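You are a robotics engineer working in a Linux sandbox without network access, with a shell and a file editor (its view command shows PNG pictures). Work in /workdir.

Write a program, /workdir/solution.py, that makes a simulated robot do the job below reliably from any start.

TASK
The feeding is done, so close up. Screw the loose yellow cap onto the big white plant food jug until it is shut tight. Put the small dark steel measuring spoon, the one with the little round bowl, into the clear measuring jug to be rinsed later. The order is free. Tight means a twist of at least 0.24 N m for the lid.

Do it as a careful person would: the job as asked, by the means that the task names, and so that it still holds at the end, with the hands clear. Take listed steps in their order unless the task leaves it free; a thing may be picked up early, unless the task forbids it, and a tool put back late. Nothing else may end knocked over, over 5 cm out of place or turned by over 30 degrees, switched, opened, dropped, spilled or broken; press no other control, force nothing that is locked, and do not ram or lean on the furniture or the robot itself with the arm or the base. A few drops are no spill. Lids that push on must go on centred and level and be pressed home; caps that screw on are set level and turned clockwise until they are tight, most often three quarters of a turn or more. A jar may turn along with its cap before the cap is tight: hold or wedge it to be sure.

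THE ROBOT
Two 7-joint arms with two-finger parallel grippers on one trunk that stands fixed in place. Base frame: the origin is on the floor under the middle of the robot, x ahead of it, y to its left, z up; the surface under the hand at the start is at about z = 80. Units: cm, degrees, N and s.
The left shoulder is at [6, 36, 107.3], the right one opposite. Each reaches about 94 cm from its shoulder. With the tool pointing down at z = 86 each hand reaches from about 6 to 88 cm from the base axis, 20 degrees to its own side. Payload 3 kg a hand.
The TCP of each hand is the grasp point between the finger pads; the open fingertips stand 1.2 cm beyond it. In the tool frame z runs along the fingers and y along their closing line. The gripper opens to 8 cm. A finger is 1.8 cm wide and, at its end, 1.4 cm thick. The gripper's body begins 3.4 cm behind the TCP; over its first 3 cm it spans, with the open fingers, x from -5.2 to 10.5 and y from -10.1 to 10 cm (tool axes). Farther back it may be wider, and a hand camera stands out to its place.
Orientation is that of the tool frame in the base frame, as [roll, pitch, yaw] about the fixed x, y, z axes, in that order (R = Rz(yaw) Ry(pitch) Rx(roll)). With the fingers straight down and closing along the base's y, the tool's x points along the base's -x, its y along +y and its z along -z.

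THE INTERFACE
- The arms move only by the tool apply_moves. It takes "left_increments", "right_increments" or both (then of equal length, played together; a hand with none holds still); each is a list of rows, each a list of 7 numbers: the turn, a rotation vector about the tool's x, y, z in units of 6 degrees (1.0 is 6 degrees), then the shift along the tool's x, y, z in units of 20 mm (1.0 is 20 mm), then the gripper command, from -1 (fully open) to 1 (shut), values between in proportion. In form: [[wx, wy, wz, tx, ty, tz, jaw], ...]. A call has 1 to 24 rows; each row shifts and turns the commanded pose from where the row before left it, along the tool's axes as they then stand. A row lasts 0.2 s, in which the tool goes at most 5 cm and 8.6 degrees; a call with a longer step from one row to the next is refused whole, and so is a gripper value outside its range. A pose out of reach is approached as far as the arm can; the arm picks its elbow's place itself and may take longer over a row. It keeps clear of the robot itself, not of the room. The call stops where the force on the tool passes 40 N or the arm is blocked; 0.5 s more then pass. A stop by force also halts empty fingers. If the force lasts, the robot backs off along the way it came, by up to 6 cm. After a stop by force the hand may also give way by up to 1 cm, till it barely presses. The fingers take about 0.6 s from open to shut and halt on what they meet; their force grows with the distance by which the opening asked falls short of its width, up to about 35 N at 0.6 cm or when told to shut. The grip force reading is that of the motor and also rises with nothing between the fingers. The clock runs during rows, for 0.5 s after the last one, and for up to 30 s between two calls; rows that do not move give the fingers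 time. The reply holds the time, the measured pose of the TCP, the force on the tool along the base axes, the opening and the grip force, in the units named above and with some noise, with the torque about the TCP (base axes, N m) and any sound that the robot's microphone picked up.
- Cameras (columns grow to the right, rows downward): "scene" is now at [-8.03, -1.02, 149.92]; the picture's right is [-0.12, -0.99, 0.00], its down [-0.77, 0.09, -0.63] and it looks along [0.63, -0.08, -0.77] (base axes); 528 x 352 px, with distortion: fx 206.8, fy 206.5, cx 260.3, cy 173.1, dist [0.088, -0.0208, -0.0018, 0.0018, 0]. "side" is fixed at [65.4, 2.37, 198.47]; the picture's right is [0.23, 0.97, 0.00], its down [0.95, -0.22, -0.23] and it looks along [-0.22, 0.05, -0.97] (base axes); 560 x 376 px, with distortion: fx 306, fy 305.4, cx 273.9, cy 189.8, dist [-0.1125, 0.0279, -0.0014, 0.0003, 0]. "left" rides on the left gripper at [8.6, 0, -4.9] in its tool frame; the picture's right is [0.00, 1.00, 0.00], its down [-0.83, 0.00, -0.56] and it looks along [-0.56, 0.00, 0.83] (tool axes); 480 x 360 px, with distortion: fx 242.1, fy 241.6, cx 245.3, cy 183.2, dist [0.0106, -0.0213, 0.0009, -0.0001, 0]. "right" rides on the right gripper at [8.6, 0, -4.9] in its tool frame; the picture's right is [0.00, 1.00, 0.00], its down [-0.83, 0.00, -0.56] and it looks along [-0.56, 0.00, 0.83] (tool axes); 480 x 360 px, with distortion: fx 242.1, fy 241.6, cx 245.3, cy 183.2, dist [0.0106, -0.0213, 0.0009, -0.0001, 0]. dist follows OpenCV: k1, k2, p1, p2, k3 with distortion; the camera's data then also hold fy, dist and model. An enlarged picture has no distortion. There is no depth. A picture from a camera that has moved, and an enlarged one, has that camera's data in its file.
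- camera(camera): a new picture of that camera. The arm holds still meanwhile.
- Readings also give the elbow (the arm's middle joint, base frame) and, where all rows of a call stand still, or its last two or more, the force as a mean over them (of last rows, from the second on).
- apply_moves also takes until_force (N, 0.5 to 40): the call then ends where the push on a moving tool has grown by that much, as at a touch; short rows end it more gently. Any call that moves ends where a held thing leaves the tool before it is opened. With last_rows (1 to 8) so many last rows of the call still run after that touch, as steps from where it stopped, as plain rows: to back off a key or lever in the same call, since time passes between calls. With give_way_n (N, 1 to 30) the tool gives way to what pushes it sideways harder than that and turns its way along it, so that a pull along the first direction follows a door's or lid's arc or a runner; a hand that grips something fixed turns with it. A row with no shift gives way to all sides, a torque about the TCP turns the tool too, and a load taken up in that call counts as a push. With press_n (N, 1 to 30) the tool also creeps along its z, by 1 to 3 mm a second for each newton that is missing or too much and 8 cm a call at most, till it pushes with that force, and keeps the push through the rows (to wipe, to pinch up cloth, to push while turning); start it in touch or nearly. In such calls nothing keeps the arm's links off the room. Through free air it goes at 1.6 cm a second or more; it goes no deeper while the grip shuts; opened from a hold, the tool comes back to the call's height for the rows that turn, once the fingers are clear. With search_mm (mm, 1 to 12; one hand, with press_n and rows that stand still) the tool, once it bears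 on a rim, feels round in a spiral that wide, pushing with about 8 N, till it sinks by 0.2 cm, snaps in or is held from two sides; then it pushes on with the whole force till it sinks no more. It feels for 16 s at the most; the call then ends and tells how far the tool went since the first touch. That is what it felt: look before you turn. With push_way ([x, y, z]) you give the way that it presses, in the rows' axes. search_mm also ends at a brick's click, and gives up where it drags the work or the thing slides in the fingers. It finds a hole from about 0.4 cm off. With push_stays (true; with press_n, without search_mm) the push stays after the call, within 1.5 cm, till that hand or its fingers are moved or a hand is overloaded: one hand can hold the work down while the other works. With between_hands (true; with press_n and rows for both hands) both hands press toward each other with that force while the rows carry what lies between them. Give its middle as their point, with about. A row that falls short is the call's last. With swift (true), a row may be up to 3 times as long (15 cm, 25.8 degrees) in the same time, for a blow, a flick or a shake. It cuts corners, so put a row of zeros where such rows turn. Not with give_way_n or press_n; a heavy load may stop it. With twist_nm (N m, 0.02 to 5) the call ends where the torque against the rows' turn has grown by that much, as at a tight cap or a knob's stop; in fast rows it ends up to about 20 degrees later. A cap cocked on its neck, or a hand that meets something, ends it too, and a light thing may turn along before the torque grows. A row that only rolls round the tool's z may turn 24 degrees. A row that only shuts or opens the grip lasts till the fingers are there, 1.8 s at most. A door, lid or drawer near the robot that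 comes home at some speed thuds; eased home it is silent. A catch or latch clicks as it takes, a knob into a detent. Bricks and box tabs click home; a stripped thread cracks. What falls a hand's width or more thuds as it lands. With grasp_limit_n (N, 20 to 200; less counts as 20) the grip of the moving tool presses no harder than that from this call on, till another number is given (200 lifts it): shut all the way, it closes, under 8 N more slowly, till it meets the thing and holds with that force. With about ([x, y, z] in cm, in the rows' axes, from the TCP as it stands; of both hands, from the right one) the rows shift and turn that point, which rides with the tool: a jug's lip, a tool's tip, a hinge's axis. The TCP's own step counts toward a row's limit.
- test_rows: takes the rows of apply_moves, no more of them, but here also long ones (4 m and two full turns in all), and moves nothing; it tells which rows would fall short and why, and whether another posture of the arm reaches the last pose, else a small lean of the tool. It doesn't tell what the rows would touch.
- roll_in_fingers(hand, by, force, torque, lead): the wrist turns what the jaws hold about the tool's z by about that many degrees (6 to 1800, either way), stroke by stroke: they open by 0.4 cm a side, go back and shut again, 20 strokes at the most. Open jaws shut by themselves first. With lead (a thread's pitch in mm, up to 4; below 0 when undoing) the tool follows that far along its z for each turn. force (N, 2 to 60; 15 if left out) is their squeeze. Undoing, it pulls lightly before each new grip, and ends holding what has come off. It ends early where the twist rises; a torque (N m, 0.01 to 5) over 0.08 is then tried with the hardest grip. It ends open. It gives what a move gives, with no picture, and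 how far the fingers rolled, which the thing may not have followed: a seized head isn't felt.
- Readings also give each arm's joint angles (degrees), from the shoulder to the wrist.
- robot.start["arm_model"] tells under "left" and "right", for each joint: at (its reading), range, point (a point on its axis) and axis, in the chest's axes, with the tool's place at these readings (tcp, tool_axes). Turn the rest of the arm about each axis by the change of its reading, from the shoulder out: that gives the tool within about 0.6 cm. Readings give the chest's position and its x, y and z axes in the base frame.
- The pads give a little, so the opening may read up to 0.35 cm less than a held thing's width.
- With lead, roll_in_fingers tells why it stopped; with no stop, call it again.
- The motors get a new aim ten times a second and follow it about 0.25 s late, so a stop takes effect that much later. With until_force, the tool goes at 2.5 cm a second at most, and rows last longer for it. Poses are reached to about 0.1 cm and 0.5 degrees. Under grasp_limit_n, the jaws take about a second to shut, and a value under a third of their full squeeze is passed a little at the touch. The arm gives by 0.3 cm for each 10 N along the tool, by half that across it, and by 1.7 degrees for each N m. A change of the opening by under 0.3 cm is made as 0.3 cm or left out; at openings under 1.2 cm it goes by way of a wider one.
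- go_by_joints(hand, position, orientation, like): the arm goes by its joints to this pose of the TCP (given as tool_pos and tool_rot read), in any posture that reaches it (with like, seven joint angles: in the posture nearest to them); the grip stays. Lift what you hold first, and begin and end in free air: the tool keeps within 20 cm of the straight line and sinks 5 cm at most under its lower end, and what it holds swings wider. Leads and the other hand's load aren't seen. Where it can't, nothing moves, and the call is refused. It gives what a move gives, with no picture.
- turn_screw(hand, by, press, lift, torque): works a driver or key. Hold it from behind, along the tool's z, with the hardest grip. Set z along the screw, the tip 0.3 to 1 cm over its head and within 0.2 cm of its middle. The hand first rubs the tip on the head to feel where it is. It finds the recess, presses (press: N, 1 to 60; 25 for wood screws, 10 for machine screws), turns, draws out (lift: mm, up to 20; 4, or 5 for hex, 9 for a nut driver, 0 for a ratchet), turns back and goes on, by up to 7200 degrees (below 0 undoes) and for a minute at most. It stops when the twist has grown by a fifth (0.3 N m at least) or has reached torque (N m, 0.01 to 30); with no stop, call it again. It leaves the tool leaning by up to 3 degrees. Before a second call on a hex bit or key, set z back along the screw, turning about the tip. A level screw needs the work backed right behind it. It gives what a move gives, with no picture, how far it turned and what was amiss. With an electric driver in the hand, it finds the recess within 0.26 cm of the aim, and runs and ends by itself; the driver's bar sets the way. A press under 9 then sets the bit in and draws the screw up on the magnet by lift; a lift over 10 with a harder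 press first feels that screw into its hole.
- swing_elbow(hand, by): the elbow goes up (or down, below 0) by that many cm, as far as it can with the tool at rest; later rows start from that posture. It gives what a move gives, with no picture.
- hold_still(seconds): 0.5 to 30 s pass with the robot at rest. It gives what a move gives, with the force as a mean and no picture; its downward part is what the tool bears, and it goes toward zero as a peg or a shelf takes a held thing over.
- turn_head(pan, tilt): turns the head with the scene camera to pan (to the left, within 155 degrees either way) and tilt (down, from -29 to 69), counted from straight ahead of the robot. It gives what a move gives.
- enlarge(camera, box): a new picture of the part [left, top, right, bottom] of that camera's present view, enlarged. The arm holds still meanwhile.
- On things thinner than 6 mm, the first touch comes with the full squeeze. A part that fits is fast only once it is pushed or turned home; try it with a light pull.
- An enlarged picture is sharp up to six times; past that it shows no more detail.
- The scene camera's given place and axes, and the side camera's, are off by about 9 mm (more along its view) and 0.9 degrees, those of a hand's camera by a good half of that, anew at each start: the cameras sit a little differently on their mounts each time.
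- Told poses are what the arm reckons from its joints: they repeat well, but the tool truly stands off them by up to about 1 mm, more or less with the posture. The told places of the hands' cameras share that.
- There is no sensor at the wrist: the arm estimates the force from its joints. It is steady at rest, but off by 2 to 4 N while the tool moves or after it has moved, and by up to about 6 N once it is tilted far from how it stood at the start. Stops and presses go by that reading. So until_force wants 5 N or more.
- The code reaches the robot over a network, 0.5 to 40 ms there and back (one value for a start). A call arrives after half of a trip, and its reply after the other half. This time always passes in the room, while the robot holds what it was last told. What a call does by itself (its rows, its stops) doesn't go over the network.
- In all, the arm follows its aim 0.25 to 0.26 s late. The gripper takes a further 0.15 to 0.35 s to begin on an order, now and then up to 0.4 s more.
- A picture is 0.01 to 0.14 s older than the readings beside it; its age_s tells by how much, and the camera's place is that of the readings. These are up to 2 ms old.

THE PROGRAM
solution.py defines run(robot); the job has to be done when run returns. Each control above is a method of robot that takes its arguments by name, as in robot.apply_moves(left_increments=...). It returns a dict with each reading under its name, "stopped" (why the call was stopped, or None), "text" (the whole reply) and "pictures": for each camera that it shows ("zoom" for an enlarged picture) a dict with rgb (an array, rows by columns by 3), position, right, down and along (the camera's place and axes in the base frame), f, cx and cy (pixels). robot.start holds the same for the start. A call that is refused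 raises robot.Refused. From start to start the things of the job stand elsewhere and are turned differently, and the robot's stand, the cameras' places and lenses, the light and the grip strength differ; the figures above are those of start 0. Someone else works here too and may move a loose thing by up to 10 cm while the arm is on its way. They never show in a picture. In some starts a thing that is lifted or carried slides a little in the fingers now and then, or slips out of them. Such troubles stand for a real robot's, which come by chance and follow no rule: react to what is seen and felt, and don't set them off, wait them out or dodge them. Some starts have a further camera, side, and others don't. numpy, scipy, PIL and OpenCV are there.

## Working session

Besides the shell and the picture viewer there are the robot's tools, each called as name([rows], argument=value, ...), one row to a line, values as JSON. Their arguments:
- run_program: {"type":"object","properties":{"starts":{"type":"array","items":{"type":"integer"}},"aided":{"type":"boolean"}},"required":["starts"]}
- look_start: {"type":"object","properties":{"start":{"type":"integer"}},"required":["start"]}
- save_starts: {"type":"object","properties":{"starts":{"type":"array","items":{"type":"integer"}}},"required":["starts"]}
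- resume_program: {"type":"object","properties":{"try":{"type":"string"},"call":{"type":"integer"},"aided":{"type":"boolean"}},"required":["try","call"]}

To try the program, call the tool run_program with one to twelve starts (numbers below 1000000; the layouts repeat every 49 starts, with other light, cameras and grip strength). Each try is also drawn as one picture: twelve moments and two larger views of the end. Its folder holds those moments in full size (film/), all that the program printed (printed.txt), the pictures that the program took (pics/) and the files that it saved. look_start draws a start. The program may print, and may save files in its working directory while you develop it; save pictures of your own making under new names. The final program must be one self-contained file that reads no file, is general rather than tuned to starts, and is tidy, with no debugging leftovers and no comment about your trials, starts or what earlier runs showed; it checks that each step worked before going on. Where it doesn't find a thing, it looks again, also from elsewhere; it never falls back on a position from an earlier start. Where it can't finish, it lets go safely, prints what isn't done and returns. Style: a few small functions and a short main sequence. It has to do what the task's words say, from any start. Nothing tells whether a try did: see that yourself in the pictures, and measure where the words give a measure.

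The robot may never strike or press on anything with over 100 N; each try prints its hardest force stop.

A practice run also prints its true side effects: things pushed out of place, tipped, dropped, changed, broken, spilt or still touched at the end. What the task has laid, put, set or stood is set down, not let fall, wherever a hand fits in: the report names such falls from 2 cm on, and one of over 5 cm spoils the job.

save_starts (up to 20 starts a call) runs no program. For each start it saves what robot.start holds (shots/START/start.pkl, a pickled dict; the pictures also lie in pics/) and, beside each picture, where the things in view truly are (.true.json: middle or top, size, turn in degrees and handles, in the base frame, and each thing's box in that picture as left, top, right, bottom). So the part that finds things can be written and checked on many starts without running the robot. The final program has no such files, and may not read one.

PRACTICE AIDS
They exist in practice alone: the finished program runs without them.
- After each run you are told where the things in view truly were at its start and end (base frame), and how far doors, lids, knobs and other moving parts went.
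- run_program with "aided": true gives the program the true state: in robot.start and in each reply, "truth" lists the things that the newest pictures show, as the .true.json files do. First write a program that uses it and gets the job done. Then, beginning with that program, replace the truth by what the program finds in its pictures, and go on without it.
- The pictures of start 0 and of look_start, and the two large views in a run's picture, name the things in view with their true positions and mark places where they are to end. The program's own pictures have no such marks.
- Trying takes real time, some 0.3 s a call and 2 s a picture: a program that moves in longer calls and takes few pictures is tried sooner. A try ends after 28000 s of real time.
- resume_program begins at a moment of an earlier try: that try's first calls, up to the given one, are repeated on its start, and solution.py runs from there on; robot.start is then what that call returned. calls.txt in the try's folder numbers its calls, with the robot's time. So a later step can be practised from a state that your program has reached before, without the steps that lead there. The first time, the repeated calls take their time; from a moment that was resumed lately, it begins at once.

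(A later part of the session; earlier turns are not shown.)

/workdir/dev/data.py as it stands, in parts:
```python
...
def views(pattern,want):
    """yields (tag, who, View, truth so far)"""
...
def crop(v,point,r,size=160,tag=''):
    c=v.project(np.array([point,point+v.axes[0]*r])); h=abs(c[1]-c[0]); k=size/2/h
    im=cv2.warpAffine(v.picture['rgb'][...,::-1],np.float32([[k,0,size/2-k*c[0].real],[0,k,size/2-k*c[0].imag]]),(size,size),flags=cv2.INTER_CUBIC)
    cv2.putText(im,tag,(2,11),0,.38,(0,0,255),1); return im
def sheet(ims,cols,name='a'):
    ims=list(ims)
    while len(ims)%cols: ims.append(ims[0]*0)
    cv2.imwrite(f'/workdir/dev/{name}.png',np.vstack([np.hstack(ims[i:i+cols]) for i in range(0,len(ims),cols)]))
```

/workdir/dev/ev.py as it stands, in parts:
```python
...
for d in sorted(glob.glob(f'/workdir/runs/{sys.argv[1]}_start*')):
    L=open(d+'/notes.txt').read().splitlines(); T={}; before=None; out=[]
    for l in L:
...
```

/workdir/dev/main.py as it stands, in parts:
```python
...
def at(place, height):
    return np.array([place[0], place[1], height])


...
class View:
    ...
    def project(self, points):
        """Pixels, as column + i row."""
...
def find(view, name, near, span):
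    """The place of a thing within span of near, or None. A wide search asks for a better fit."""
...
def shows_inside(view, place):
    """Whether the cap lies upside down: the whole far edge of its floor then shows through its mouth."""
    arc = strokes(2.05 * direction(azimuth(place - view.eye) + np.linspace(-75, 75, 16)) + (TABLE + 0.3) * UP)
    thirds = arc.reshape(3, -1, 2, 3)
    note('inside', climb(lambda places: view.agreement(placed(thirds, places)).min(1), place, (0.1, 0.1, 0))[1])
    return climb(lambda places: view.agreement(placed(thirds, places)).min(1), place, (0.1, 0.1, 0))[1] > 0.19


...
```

View /workdir/dev/a.png

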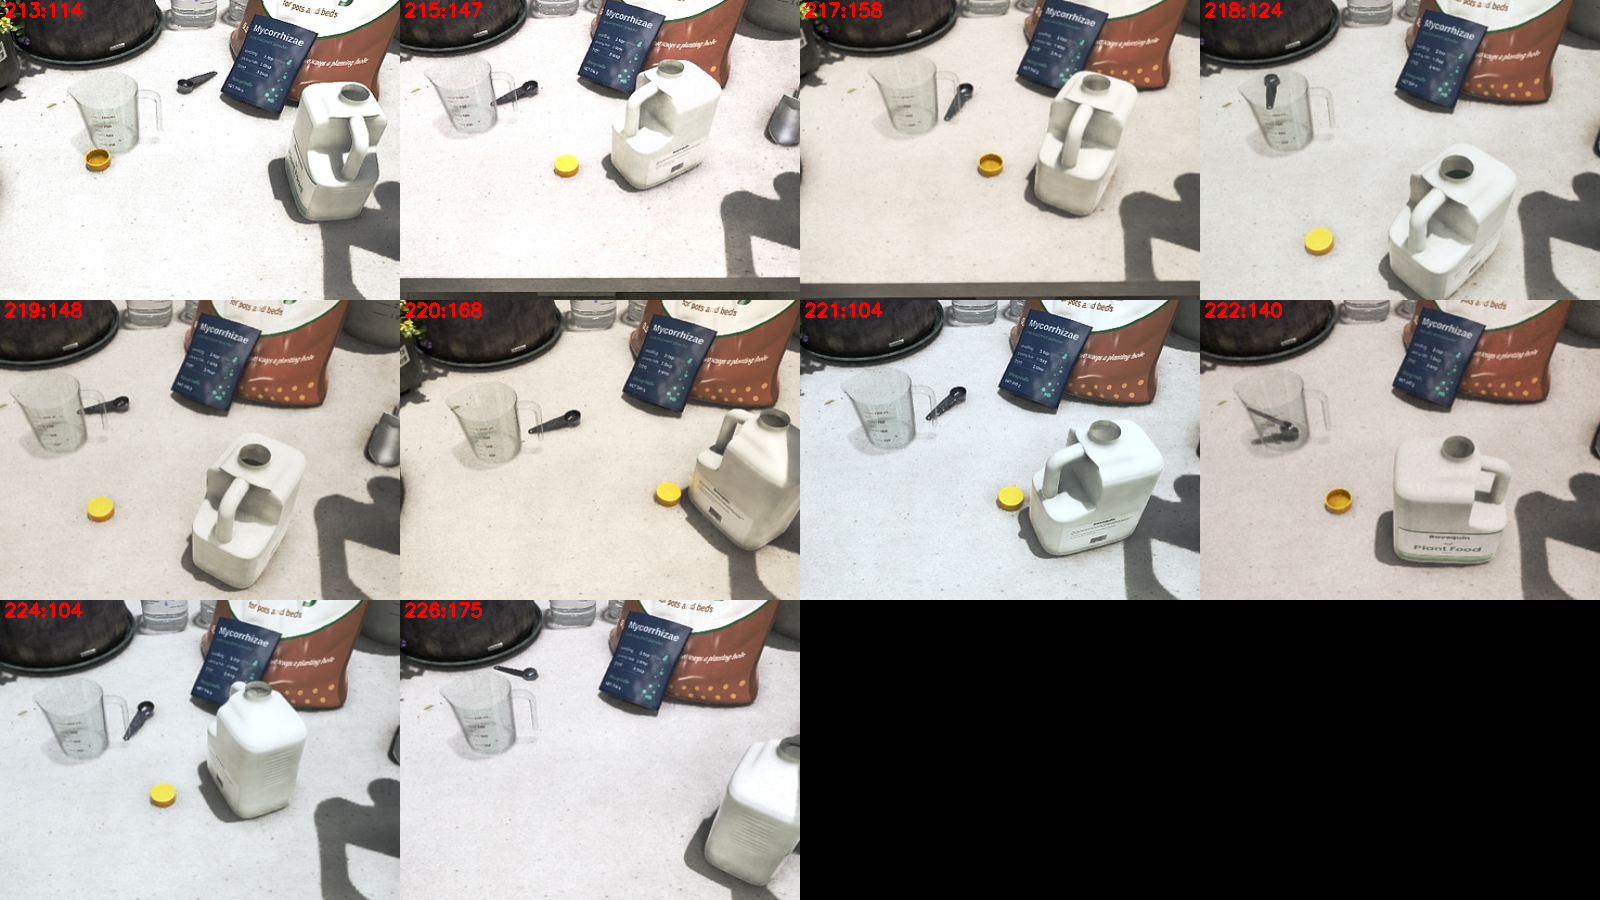

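```bash
cd /workdir && grep -H "left the tool" runs/0{1,2,3}*/notes.txt 2>/dev/null | sed 's#runs/##; s#/notes.txt##; s/F=.*T=\[[^]]*\]//' | cut -c1-210; echo; grep -n -B7 -A3 "TROUBLE close_jug the thing" runs/031_start219/notes.txt | cut -c1-220 | head -60
```

```text
016_start7:21 apply_moves slide<move t=28.2 left [72.76, 12.14, 87.53] [180.0, 10.1, 154.4] w=0.0  stopped in row 7 (left hand): the held thing left the tool; the commanded pose is now the measured one 
017_start59:58 apply_moves slide<move t=73.8 left [39.89, 9.98, 88.67] [-180.0, 0.0, 127.6] w=3.77  stopped in row 8 (left hand): the held thing left the tool; the commanded pose is now the measured one 
017_start64:22 apply_moves slide<move t=35.8 left [77.84, 12.04, 84.98] [180.0, 10.0, 155.2] w=0.0  stopped in row 4 (left hand): the held thing left the tool; the commanded pose is now the measured one 
017_start64:59 apply_moves slide<move t=89.7 left [77.38, 12.29, 85.85] [180.0, 10.0, 155.8] w=0.0  stopped in row 5 (left hand): the held thing left the tool; the commanded pose is now the measured one 
024_start64:56 go_by_joints go<cross<travel<set_cap_on_neck t=96.3 right [44.9, 15.09, 118.02] [180.0, 0.2, -127.2] w=0.0  stopped (right hand): the held thing left the tool; the commanded pose is now the measu
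024_start66:28 apply_moves slide<move t=39.4 right [72.72, 2.09, 89.88] [179.8, 10.1, 154.6] w=0.0  stopped in row 4 (right hand): the held thing left the tool; the commanded pose is now the measured one 
030_start199:28 apply_moves slide<move t=42.5 left [72.45, 12.17, 89.15] [-179.9, 10.2, 155.1] w=0.0  stopped in row 3 (left hand): the held thing left the tool; the commanded pose is now the measured one 
030_start208:55 apply_moves slide<move t=86.9 right [39.96, 9.99, 97.59] [179.7, -0.1, -126.6] w=1.63  stopped in row 7 (right hand): the held thing left the tool; the commanded pose is now the measured one ['h
030_start211:28 apply_moves slide<move t=43.2 left [77.48, 12.22, 89.85] [179.9, 10.2, 155.2] w=0.0  stopped in row 4 (left hand): the held thing left the tool; the commanded pose is now the measured one 
031_start215:89 apply_moves slide<move t=138.8 right [45.02, 14.8, 103.72] [-179.9, 0.1, -127.4] w=3.72  stopped in row 10 (right hand): the held thing left the tool; the commanded pose is now the measured one 
031_start215:110 apply_moves slide<move t=176.7 right [44.31, 15.42, 91.04] [-180.0, 0.3, -126.5] w=0.05  stopped in row 4 (right hand): the held thing left the tool; the commanded pose is now the measured one 
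031_start216:67 apply_moves slide<move t=91.8 left [87.46, 13.19, 88.45] [-180.0, -15.2, -27.7] w=0.0  stopped in row 3 (left hand): the held thing left the tool; the commanded pose is now the measured one 
031_start217:29 apply_moves slide<move t=45.1 left [77.55, 2.22, 89.87] [179.7, 10.3, 154.9] w=0.0  stopped in row 4 (left hand): the held thing left the tool; the commanded pose is now the measured one 
031_start219:92 apply_moves slide<move t=138.6 right [39.98, 15.13, 105.62] [179.8, -0.2, -123.1] w=0.0  stopped in row 10 (right hand): the held thing left the tool; the commanded pose is now the measured one 
031_start219:112 apply_moves slide<move t=172.2 left [40.44, 13.5, 93.56] [179.8, 0.1, 146.0] w=0.0  stopped in row 5 (left hand): the held thing left the tool; the commanded pose is now the measured one 
031_start219:135 apply_moves slide<move t=213.5 right [36.53, 17.11, 95.8] [-179.9, 0.4, -119.8] w=0.0  stopped in row 6 (right hand): the held thing left the tool; the commanded pose is now the measured one 
031_start219:157 apply_moves slide<move t=252.3 right [37.21, 17.36, 101.47] [179.8, 0.5, -120.3] w=3.73  stopped in row 9 (right hand): the held thing left the tool; the commanded pose is now the measured one 
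031_start220:28 apply_moves slide<move t=38.3 right [72.89, 2.09, 92.64] [179.7, 10.2, 155.1] w=0.0  stopped in row 5 (right hand): the held thing left the tool; the commanded pose is now the measured one 
031_start220:57 apply_moves slide<move t=84.4 right [71.15, 2.33, 98.07] [179.8, 9.8, 155.2] w=0.0  stopped in row 7 (right hand): the held thing left the tool; the commanded pose is now the measured one 
031_start220:132 apply_moves slide<move t=199.7 right [39.92, 5.06, 108.55] [179.9, -0.3, -129.4] w=0.0  stopped in row 12 (right hand): the held thing left the tool; the commanded pose is now the measured one 

137-    find cap [39.99 14.93  0.  ] 0.61 ERR [-0.01 -0.07] yaw -90.0
138-    inside 0.11
139-90 apply_moves slide<touch t=134.2 right [39.93, 15.1, 81.63] [179.8, 0.2, -123.1] w=8.0 F=[2.9, -0.3, 0.8] T=[0.0, 0.18, 0.19]  
140-91 apply_moves grip<take<pick_up_cap t=136.0 right [39.94, 15.06, 81.62] [179.8, 0.2, -123.1] w=4.75 F=[1.3, -0.5, 0.9] T=[0.0, 0.09, 0.13]  
141-    choose right [ 30.57  -7.49 110.8 ] 49.23 0.00 0.00 room 2.30
142-92 apply_moves slide<move t=138.6 right [39.98, 15.13, 105.62] [179.8, -0.2, -123.1] w=0.0 F=[1.4, 0.7, -0.8] T=[-0.17, -0.03, 0.15] stopped in row 10 (right hand): the held thing left the tool; the commanded pose is
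143-    TRUTH lid [40.9, 14.6, 81.6] yaw -97.0 tilt 11
144:    TROUBLE close_jug the thing slipped out of the fingers
145-93 apply_moves grip<let_go<attempt t=139.6 right [40.0, 15.12, 105.63] [179.7, -0.2, -123.1] w=0.0 F=[1.0, 0.6, -0.6] T=[-0.14, -0.07, 0.13]  
146-    TRUTH lid [40.5, 13.7, 81.1] yaw -97.0 tilt 0
147-94 apply_moves grip<release<let_go t=140.9 right [40.0, 15.12, 105.63] [179.7, -0.2, -123.1] w=1.5 F=[1.0, 0.6, -0.6] T=[-0.13, -0.06, 0.12]  
--
169-    find cap [40.47 13.63  0.  ] 0.54 ERR [-0.03 -0.07] yaw -97.0
170-    inside 0.02
171-110 apply_moves slide<touch t=168.7 left [40.48, 13.4, 81.57] [179.9, 0.3, 146.0] w=8.0 F=[-1.5, -0.5, 1.2] T=[0.02, -0.2, 0.18]  
172-111 apply_moves grip<take<pick_up_cap t=170.6 left [40.52, 13.42, 81.58] [179.5, 0.1, 146.0] w=4.72 F=[-0.8, 0.4, 1.0] T=[-0.09, -0.11, 0.13]  
173-    choose left [ 30.56  -7.52 110.8 ] -60.56 0.00 0.00 room 2.30
174-112 apply_moves slide<move t=172.2 left [40.44, 13.5, 93.56] [179.8, 0.1, 146.0] w=0.0 F=[-1.4, 0.5, 0.7] T=[-0.09, -0.19, 0.05] stopped in row 5 (left hand): the held thing left the tool; the commanded pose is now t
175-    TRUTH lid [36.7, 17.2, 81.1] yaw -107.0 tilt 0
176:    TROUBLE close_jug the thing slipped out of the fingers
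177-113 apply_moves grip<let_go<attempt t=173.1 left [40.45, 13.49, 93.56] [179.8, 0.1, 145.9] w=0.0 F=[-1.1, 0.4, 0.7] T=[-0.05, -0.18, 0.05]  
178-114 apply_moves grip<release<let_go t=174.4 left [40.45, 13.49, 93.56] [179.8, 0.1, 145.9] w=1.5 F=[-1.0, 0.3, 0.7] T=[-0.05, -0.18, 0.07]  
179-115 apply_moves slide<move t=176.2 left [40.4, 13.51, 101.55] [179.8, 0.1, 145.9] w=1.5 F=[0.3, 0.5, -1.2] T=[-0.09, -0.05, -0.09]  
--
203-    find cap [36.63 17.17  0.  ] 0.62 ERR [-0.07 -0.03] yaw -107.0
204-    inside 0.19
205-133 apply_moves slide<touch t=209.9 right [36.48, 17.14, 81.43] [-179.9, 0.2, -119.8] w=8.0 F=[1.6, 2.7, 0.8] T=[-0.33, 0.26, 0.17]  
206-134 apply_moves grip<take<pick_up_cap t=211.8 right [36.48, 17.16, 81.45] [-179.9, 0.2, -119.8] w=4.74 F=[1.9, 2.5, 0.7] T=[-0.28, 0.28, 0.18]  
207-    choose right [ 30.56  -7.51 110.8 ] 49.21 0.00 0.00 room 2.30
208-135 apply_moves slide<move t=213.5 right [36.53, 17.11, 95.8] [-179.9, 0.4, -119.8] w=0.0 F=[1.8, 1.5, 1.3] T=[-0.37, 0.27, -0.07] stopped in row 6 (right hand): the held thing left the tool; the commanded pose is no
209-    TRUTH lid [37.3, 17.4, 81.1] yaw -126.0 tilt 0
210:    TROUBLE close_jug the thing slipped out of the fingers
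211-136 apply_moves grip<let_go<attempt t=214.5 right [36.53, 17.11, 95.81] [-179.9, 0.4, -119.8] w=0.0 F=[1.6, 1.6, 1.3] T=[-0.36, 0.25, -0.07]  
212-137 apply_moves grip<release<let_go t=215.6 right [36.53, 17.11, 95.8] [-179.9, 0.4, -119.8] w=1.5 F=[1.6, 1.7, 1.4] T=[-0.38, 0.26, -0.06]  
213-138 apply_moves slide<move t=217.3 right [36.5, 17.04, 103.76] [-179.9, 0.4, -119.8] w=1.5 F=[2.1, 1.1, 0.4] T=[-0.16, 0.19, -0.1]  
--
236-    find cap [37.25 17.29  0.  ] 0.59 ERR [-0.05 -0.11] yaw -126.0
237-    inside 0.09
238-155 apply_moves slide<touch t=248.4 right [37.32, 17.44, 81.68] [179.8, 0.2, -120.4] w=8.0 F=[3.5, 0.4, 1.8] T=[0.0, 0.18, 0.17]  
239-156 apply_moves grip<take<pick_up_cap t=250.2 right [37.31, 17.44, 81.68] [179.8, 0.2, -120.4] w=4.73 F=[3.4, 0.6, 2.0] T=[-0.01, 0.17, 0.16]  
240-    choose right [ 30.56  -7.51 110.8 ] 49.22 0.00 0.00 room 2.30
241-157 apply_moves slide<move t=252.3 right [37.21, 17.36, 101.47] [179.8, 0.5, -120.3] w=3.73 F=[1.2, 1.2, 0.1] T=[-0.29, 0.23, -0.06] stopped in row 9 (right hand): the held thing left the tool; the commanded pose is 
242-    TRUTH lid [37.9, 17.6, 81.1] yaw -127.0 tilt 0
243:    TROUBLE close_jug the thing slipped out of the fingers
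244-158 apply_moves grip<let_go<attempt t=253.2 right [37.22, 17.39, 101.43] [179.8, 0.3, -120.4] w=0.0 F=[1.4, 0.7, 1.0] T=[-0.17, 0.19, 0.05]  
245-159 apply_moves grip<release<let_go t=254.3 right [37.22, 17.39, 101.43] [179.8, 0.3, -120.4] w=1.5 F=[1.5, 0.8, 1.1] T=[-0.18, 0.2, 0.05]  
246-160 apply_moves slide<move t=256.0 right [37.25, 17.35, 109.44] [179.8, 0.3, -120.4] w=1.5 F=[2.2, 1.5, -0.8] T=[-0.34, 0.19, -0.12]  
```

```bash
cd /workdir/dev && cat > t31.py <<'E'
from data import *
out=[]; main.note=lambda *a: out.append(a[1])
ims=[];D=[]
for pat in ('02[3-9]_*','03*'):
  for tag,who,v,T in views(pat,lambda who,h:('approach' in who or 'locate<pick_up_cap' in who or 'locate' == who.split('<')[-1]) and h in('left','right')):
    if 'spoon' in who or 'lid' not in T: continue
    t=T['lid']
    if t['centre'][2]>82: continue
    c=np.r_[t['centre'][:2],0]
    px=v.project(at(c,81))
    if abs(px-(240+180j))>110: continue
    p=find(v,'cap',c,2)
    if p is None: continue
    up=t['tilt']>90 or (tag.startswith('029/138') and int(tag.split(':')[1])>50)
    near='approach' in who
    shows_inside(v,p); s=out[-1]
    D.append((tag,up,near,v.picture,v.eye,v.axes,p))
    ims.append((near,up,s,crop(v,at(p,81.5),4,130,f'{tag} {s:.2f}')))
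pickle.dump(D,open('/tmp/capd.pkl','wb'))
S=[]
for near in (True,False):
    a=sorted([x for x in ims if x[0]==near and x[1]],key=lambda x:x[2]); b=sorted([x for x in ims if x[0]==near and not x[1]],key=lambda x:-x[2])
    print(near,len(a),len(b)); S+=[x[3] for x in a[:10]]+[a[0][3]*0]*(10-len(a[:10]))+[x[3] for x in b[:10]]
sheet(S,10)
E
python3 t31.py
```

```text
True 16 70
False 4 80
```

View /workdir/dev/a.png

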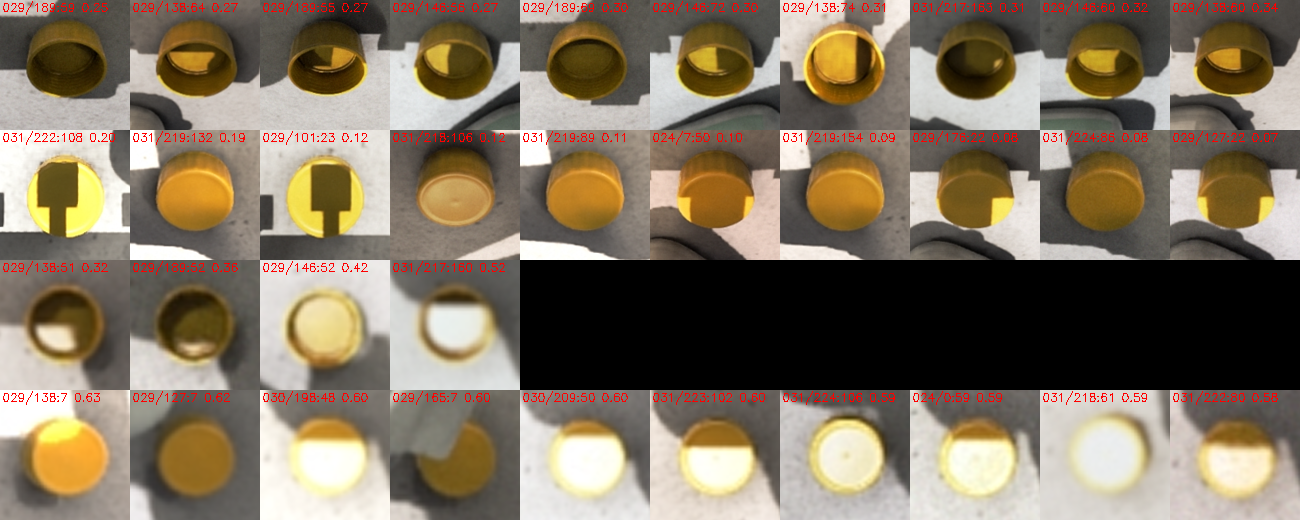

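```bash
cd /workdir && awk '/^1(3[5-9]|[4-8][0-9]) /{p=1} p' runs/031_start217/notes.txt | grep -vE "find (lid|neck|jug)|head_view|camera|hand_views|park" | sed 's/ T=\[[^]]*\]//; s/apply_moves //' | cut -c1-170 | head -75
```

```text
135 slide<touch t=222.7 right [47.61, -3.36, 81.7] [180.0, -34.8, -66.6] w=7.99 F=[0.1, -1.1, -0.2]  
136 grip<take<pick_up_cap t=224.6 right [47.61, -3.37, 81.7] [180.0, -34.8, -66.6] w=4.66 F=[0.1, -1.0, 0.0]  
    TRUTH lid [47.6, -3.3, 81.1] yaw 34.0 tilt 180
    choose right [ 44.76 -14.33 110.8 ] 29.20 -35.00 0.00 room 2.30
137 slide<move t=228.2 right [47.51, -3.23, 118.0] [180.0, -34.8, -66.6] w=4.66 F=[0.3, -0.7, -2.0]  
    TRUTH lid [47.5, -3.2, 117.4] yaw 35.0 tilt 180
138 go_by_joints go<_dropping<cross<travel t=230.3 right [44.75, -14.33, 118.0] [-179.8, -35.1, -150.9] w=4.66 F=[0.5, 0.4, -1.6]  
    TRUTH lid [44.7, -14.3, 117.4] yaw -50.0 tilt 180
139 slide<move t=232.1 right [44.74, -14.29, 110.8] [179.6, -34.9, -150.5] w=4.66 F=[0.7, 0.6, -0.4]  
    TRUTH lid [44.7, -14.3, 110.2] yaw -49.0 tilt 180
140 slide<touch t=234.7 right [44.77, -14.3, 108.51] [179.7, -34.9, -150.5] w=4.66 F=[-0.7, -0.1, -0.3] stopped in row 10 (right hand): the force on the tool changed by a
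    TRUTH lid [44.8, -14.3, 107.9] yaw -49.0 tilt 180
    seat 1.71
141 set_cap_on_neck<close_jug<attempt t=251.8 right [44.59, -14.89, 108.52] [180.0, -34.8, -150.9] w=4.66 F=[3.5, -0.6, 8.3]  
    TRUTH lid [44.6, -14.9, 107.9] yaw -50.0 tilt 180
    search 1.72 [-0.17 -0.56  1.72]
    TROUBLE close_jug the cap did not go onto the neck
142 grip<let_go<attempt t=252.8 right [44.58, -14.89, 108.52] [179.9, -34.8, -150.8] w=4.66 F=[3.4, -0.4, 7.9]  
    choose right [47.63  1.63 81.6 ] 113.15 -35.00 0.00 room 3.41
143 slide<move t=254.8 right [44.42, -14.88, 117.66] [179.9, -34.8, -150.8] w=4.66 F=[0.7, -0.2, -0.8]  
    TRUTH lid [44.4, -14.9, 117.0] yaw -50.0 tilt 180
144 go_by_joints go<_dropping<cross<travel t=257.0 right [47.68, 1.65, 117.97] [179.8, -35.1, -67.0] w=4.66 F=[0.3, -0.6, -0.9]  
    TRUTH lid [47.7, 1.6, 117.4] yaw 34.0 tilt 180
145 slide<move t=261.1 right [47.65, 1.72, 86.68] [-179.9, -34.7, -66.7] w=4.66 F=[0.5, -0.2, 0.0]  
    TRUTH lid [47.6, 1.7, 86.1] yaw 35.0 tilt 180
146 slide<touch t=265.3 right [47.67, 1.64, 81.72] [-179.8, -35.1, -67.0] w=4.66 F=[0.0, -0.7, 0.4] stopped in row 17 (right hand): the force on the tool changed by as mu
    TRUTH lid [47.7, 1.7, 81.1] yaw 34.0 tilt 180
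147 grip<release<let_go t=266.6 right [47.67, 1.64, 81.72] [-179.8, -35.1, -67.0] w=6.14 F=[0.0, -0.7, 0.0]  
148 slide<move t=268.4 right [47.68, 1.58, 89.71] [-179.7, -35.0, -67.0] w=6.14 F=[0.0, -0.1, -2.0]  
149 grip<release<let_go t=269.7 right [47.69, 1.59, 89.71] [-179.7, -35.1, -67.0] w=7.96 F=[0.0, 0.0, -2.0]  
150 slide<move t=271.5 right [47.64, 1.62, 105.99] [-179.8, -35.0, -66.9] w=7.96 F=[-0.2, 0.1, -2.4]  
151 go_by_joints go<_dropping<cross<travel t=273.4 right [47.03, -13.13, 120.03] [-179.9, -26.0, -150.8] w=7.96 F=[1.3, 0.4, -2.2]  
153 go_by_joints go<_dropping<cross<travel t=278.6 right [42.45, -15.75, 120.0] [-180.0, -26.1, 29.0] w=7.96 F=[1.9, -0.2, -1.2]  
    find cap [48.24  2.13  0.  ] 0.60 ERR [0.54 0.43] yaw 34.0
159 go_by_joints go<_dropping<cross<travel t=287.7 left [47.52, 2.75, 120.0] [180.0, -25.9, 141.5] w=7.99 F=[-0.7, -1.2, 0.4]  
    find cap [47.61  1.69  0.  ] 0.41 ERR [-0.09 -0.01] yaw 34.0
    choose left [47.61  1.69 81.6 ] -84.52 0.00 0.00 room 3.46
161 go_by_joints go<_dropping<cross<travel t=290.1 left [47.67, 1.78, 106.04] [179.8, -0.2, 95.3] w=7.99 F=[0.1, -1.6, 1.3]  
162 slide<move t=292.4 left [47.51, 1.6, 88.57] [180.0, 0.2, 95.4] w=7.99 F=[-0.4, -1.5, 2.0]  
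    find cap [47.69  1.63  0.  ] 0.57 ERR [-0.01 -0.07] yaw 34.0
    inside 0.31
164 slide<touch t=297.8 left [47.76, 1.57, 81.61] [180.0, 0.2, 95.4] w=7.99 F=[-2.8, -1.3, 1.4]  
165 grip<take<pick_up_cap t=299.9 left [47.73, 1.61, 81.62] [-179.7, 0.2, 95.7] w=4.77 F=[0.7, -1.8, -0.1]  
    choose left [ 56.   0. 119.] 90.00 -90.00 0.00 room 5.08
166 slide<move t=303.3 left [47.71, 1.41, 105.92] [-179.7, 0.2, 95.7] w=4.7 F=[-1.7, -0.4, 3.5]  
    TRUTH lid [47.7, 1.5, 104.7] yaw 35.0 tilt 180
167 go_by_joints go<_dropping<cross<hand_over t=307.9 left [56.03, -0.0, 118.96] [132.9, -90.0, -43.0] w=4.66 F=[0.2, -1.5, -1.3]  
    TRUTH lid [56.0, -1.2, 119.1] yaw 180.0 tilt 90
168 go_by_joints go<_dropping<cross<hand_over t=311.1 right [56.03, -10.0, 118.99] [90.1, 0.0, -179.9] w=7.96 F=[1.2, -3.4, -0.1]  
169 slide<move t=313.6 right [56.04, -0.97, 119.02] [90.2, 0.0, -179.8] w=7.96 F=[1.8, -3.0, -1.8]  
170 grip<take<hand_over t=315.5 right [56.03, -0.98, 119.05] [89.8, 0.1, -179.9] w=4.74 F=[2.4, -1.4, -2.6]  
171 grip<hand_over<pick_up_cap t=317.0 left [56.02, -0.03, 118.95] [140.4, -90.0, -50.6] w=7.96 F=[2.7, -0.7, -0.3]  
172 slide<move t=318.4 left [55.97, 8.95, 119.01] [151.7, -90.0, -61.9] w=7.96 F=[1.8, -2.0, 0.4]  
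    choose right [ 44.77 -14.36 110.8 ] 29.16 0.00 0.00 room 2.30
174 slide<move t=322.8 right [56.01, -0.99, 123.97] [89.8, 0.1, -179.9] w=4.74 F=[1.7, -1.4, -2.7]  
    TRUTH lid [56.0, -1.3, 124.0] yaw 180.0 tilt 90
175 go_by_joints go<_dropping<cross<travel t=325.9 right [44.81, -14.4, 124.04] [179.9, 0.0, -151.0] w=4.74 F=[0.4, 0.1, -2.4]  
    TRUTH lid [44.8, -14.4, 124.3] yaw 177.0 tilt 0
176 slide<move t=328.2 right [44.76, -14.34, 110.72] [179.9, 0.0, -150.9] w=4.74 F=[0.1, -1.2, 1.0]  
    TRUTH lid [44.7, -14.3, 111.0] yaw 177.0 tilt 0
177 slide<touch t=332.3 right [44.83, -14.41, 106.09] [179.8, -0.1, -150.9] w=4.74 F=[2.1, -0.3, -1.1] stopped in row 16 (right hand): the force on the tool changed by as
    TRUTH lid [44.8, -14.4, 106.3] yaw 177.0 tilt 0
    seat -0.71
    TROUBLE close_jug the cap did not go onto the neck
178 grip<let_go<attempt t=333.3 right [44.83, -14.41, 106.09] [179.8, -0.1, -150.9] w=4.74 F=[2.3, -0.6, -1.4]  
    choose right [47.69  6.63 81.6 ] -54.52 0.00 0.00 room 1.53
179 slide<move t=335.3 right [44.64, -14.29, 118.02] [-179.9, 0.0, -150.9] w=4.74 F=[-0.4, -1.6, -2.5]  
    TRUTH lid [44.7, -14.3, 118.2] yaw 177.0 tilt 1
180 go_by_joints go<_dropping<cross<travel t=338.4 right [47.72, 6.62, 118.03] [-180.0, 0.1, 125.5] w=4.74 F=[2.7, -1.2, -0.9]  
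    TRUTH lid [47.7, 6.6, 118.2] yaw 93.0 tilt 1
181 slide<move t=342.5 right [47.63, 6.69, 86.59] [-180.0, 0.1, 125.6] w=4.74 F=[0.7, -1.0, -0.3]  
    TRUTH lid [47.6, 6.7, 86.8] yaw 93.0 tilt 1
182 slide<touch t=346.5 right [47.61, 6.76, 81.73] [179.8, -0.3, 125.5] w=4.74 F=[0.2, -0.6, 0.8]  
    TRUTH lid [47.6, 6.8, 81.9] yaw 93.0 tilt 0
183 grip<release<let_go t=347.8 right [47.62, 6.77, 81.73] [179.8, -0.3, 125.5] w=6.25 F=[0.2, -0.7, 0.9]  
```

```bash
cd /workdir && grep -B5 -A3 "TRUTH measuring jug" runs/031_start220/notes.txt | tail -n +8 | sed 's/apply_moves //' | cut -c1-230 | head -50; python3 - <<'E'
import glob,re,numpy as np
# things that moved between consecutive truths without being held
for f in sorted(glob.glob('/workdir/runs/0*/notes.txt')):
    T={}
    for l in open(f):
        m=re.match(r'\s+TRUTH (.*jug) (\[.*\]) yaw',l)
        if m:
            p=np.array(eval(m[2]))
            if m[1] in T and np.linalg.norm(p-T[m[1]])>1: print(f.split('/')[-2],m[1],T[m[1]],p)
            T[m[1]]=p
E
```

```text
76 camera view<hand_views<locate<pick_up_spoon<put_spoon_in_beaker
    find spoon [ 74.18   1.04 335.25] 0.52 ERR [-0.57 -0.19] yaw -24.0
    choose left [66.82  4.43 81.45] 335.25 -25.00 0.00 room 1.62
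77 go_by_joints go<_dropping<cross<travel t=111.8 left [64.51, 5.64, 106.12] [-179.9, -25.0, 155.2] w=8.0 F=[0.2, 1.8, -0.9] T=[-0.02, -0.05, -0.06]  
78 slide<move t=114.8 left [66.85, 4.45, 90.34] [-179.9, -25.0, 155.2] w=8.0 F=[-0.6, 1.4, -0.7] T=[-0.03, -0.04, -0.09]  
    TRUTH measuring jug [54.4, 20.8, 87.2] yaw -92.0 tilt 0
79 camera view<approach<pick_up_spoon<put_spoon_in_beaker<attempt
    find spoon [ 74.39   1.28 334.88] 0.40 ERR [-0.35  0.04] yaw -24.0
80 grip<pick_up_spoon<put_spoon_in_beaker t=116.4 left [66.84, 4.44, 90.35] [-179.9, -25.0, 155.2] w=4.01 F=[-0.5, 1.5, -0.6] T=[-0.03, -0.05, -0.06]  
031_start220 measuring jug [57.1 16.5 87.3] [54.4 20.8 87.2]
```

```bash
cd /workdir && sed -n '76,80p' runs/031_start220/calls.txt | cut -c1-200; cat > solution.py <<'E'
import numpy as np
from scipy.spatial.transform import Rotation
def run(robot):
    r=robot.start
    R=Rotation.from_euler('xyz',r['left_tool_rot'],degrees=True).as_matrix()
    d=(np.array([66.85,4.45,90.34])-r['left_tool_pos'])@R/2/8
    for i in range(8):
        r=robot.apply_moves(left_increments=[[0,0,0,*d.tolist(),-1]])
        t=[t for t in r['truth'] if t['name']=='measuring jug']
        print(r['left_tool_pos'],r['left_force'],[(x['centre'],x['yaw'],x['tilt']) for x in t])
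        if i in(3,7): robot.camera(camera='scene')
E
```

```text
76 109.6 s camera
77 111.8 s go_by_joints
78 114.8 s apply_moves
79 114.8 s camera
80 116.4 s apply_moves
```

resume_program(try="runs/031_start220", call=77, aided=true)

```text
start 220: the program ran to its end; ended at 118 s after 10 calls; force stops 0; side effects: none; picture: runs/032_start220/film.png
truly, at the start (base frame, cm): plant food jug middle [37.9, -23.6, 93.4], turned 33.0 degrees; measuring spoon middle [76.0, 0.6, 80.4], turned -25.0 degrees; measuring jug middle [57.1, 16.5, 87.3], turned -90.0 degrees; pouch top middle [76.9, -15.7, 92.7]
truly, at the end (base frame, cm): plant food jug middle [37.9, -23.6, 93.4], turned 33.0 degrees; measuring spoon middle [71.0, 2.9, 80.4], turned -25.0 degrees; measuring jug middle [54.5, 20.8, 87.2], turned -92.0 degrees; mycorrhizae pouch middle [70.9, -12.2, 85.4], turned -121.0 degrees; pouch top middle [76.9, -15.7, 92.7]; lid middle [40.0, 5.0, 81.1], turned -90.0 degrees; dry leaf middle [67.6, 33.9, 80.2], turned -48.0 degrees; worm castings sack middle [89.3, -27.1, 90.5], turned -125.0 degrees; full water bottle middle [108.3, 3.0, 96.3], turned -87.0 degrees
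[64.77, 5.49, 104.02] [0.0, 2.1, 0.2] [([57.1, 16.5, 87.3], -90.0, 1)]
[65.06, 5.33, 102.01] [-1.3, 1.2, 1.5] [([57.1, 16.5, 87.3], -90.0, 1)]
[65.38, 5.16, 100.05] [-0.6, 1.5, -0.5] [([57.1, 16.5, 87.3], -90.0, 1)]
[65.66, 5.03, 98.19] [-0.7, -0.2, -0.5] [([56.1, 18.1, 87.4], -92.0, 2)]
[65.93, 4.89, 96.24] [0.1, 0.2, 0.7] [([54.5, 20.8, 87.2], -92.0, 0)]
[66.31, 4.75, 94.21] [-1.2, 0.5, -2.4] [([54.5, 20.8, 87.2], -92.0, 0)]
[66.56, 4.56, 92.2] [-1.9, 0.1, -1.2] [([54.5, 20.8, 87.2], -92.0, 0)]
[66.89, 4.39, 90.33] [-0.3, 1.5, 0.3] [([54.5, 20.8, 87.2], -92.0, 0)]
```

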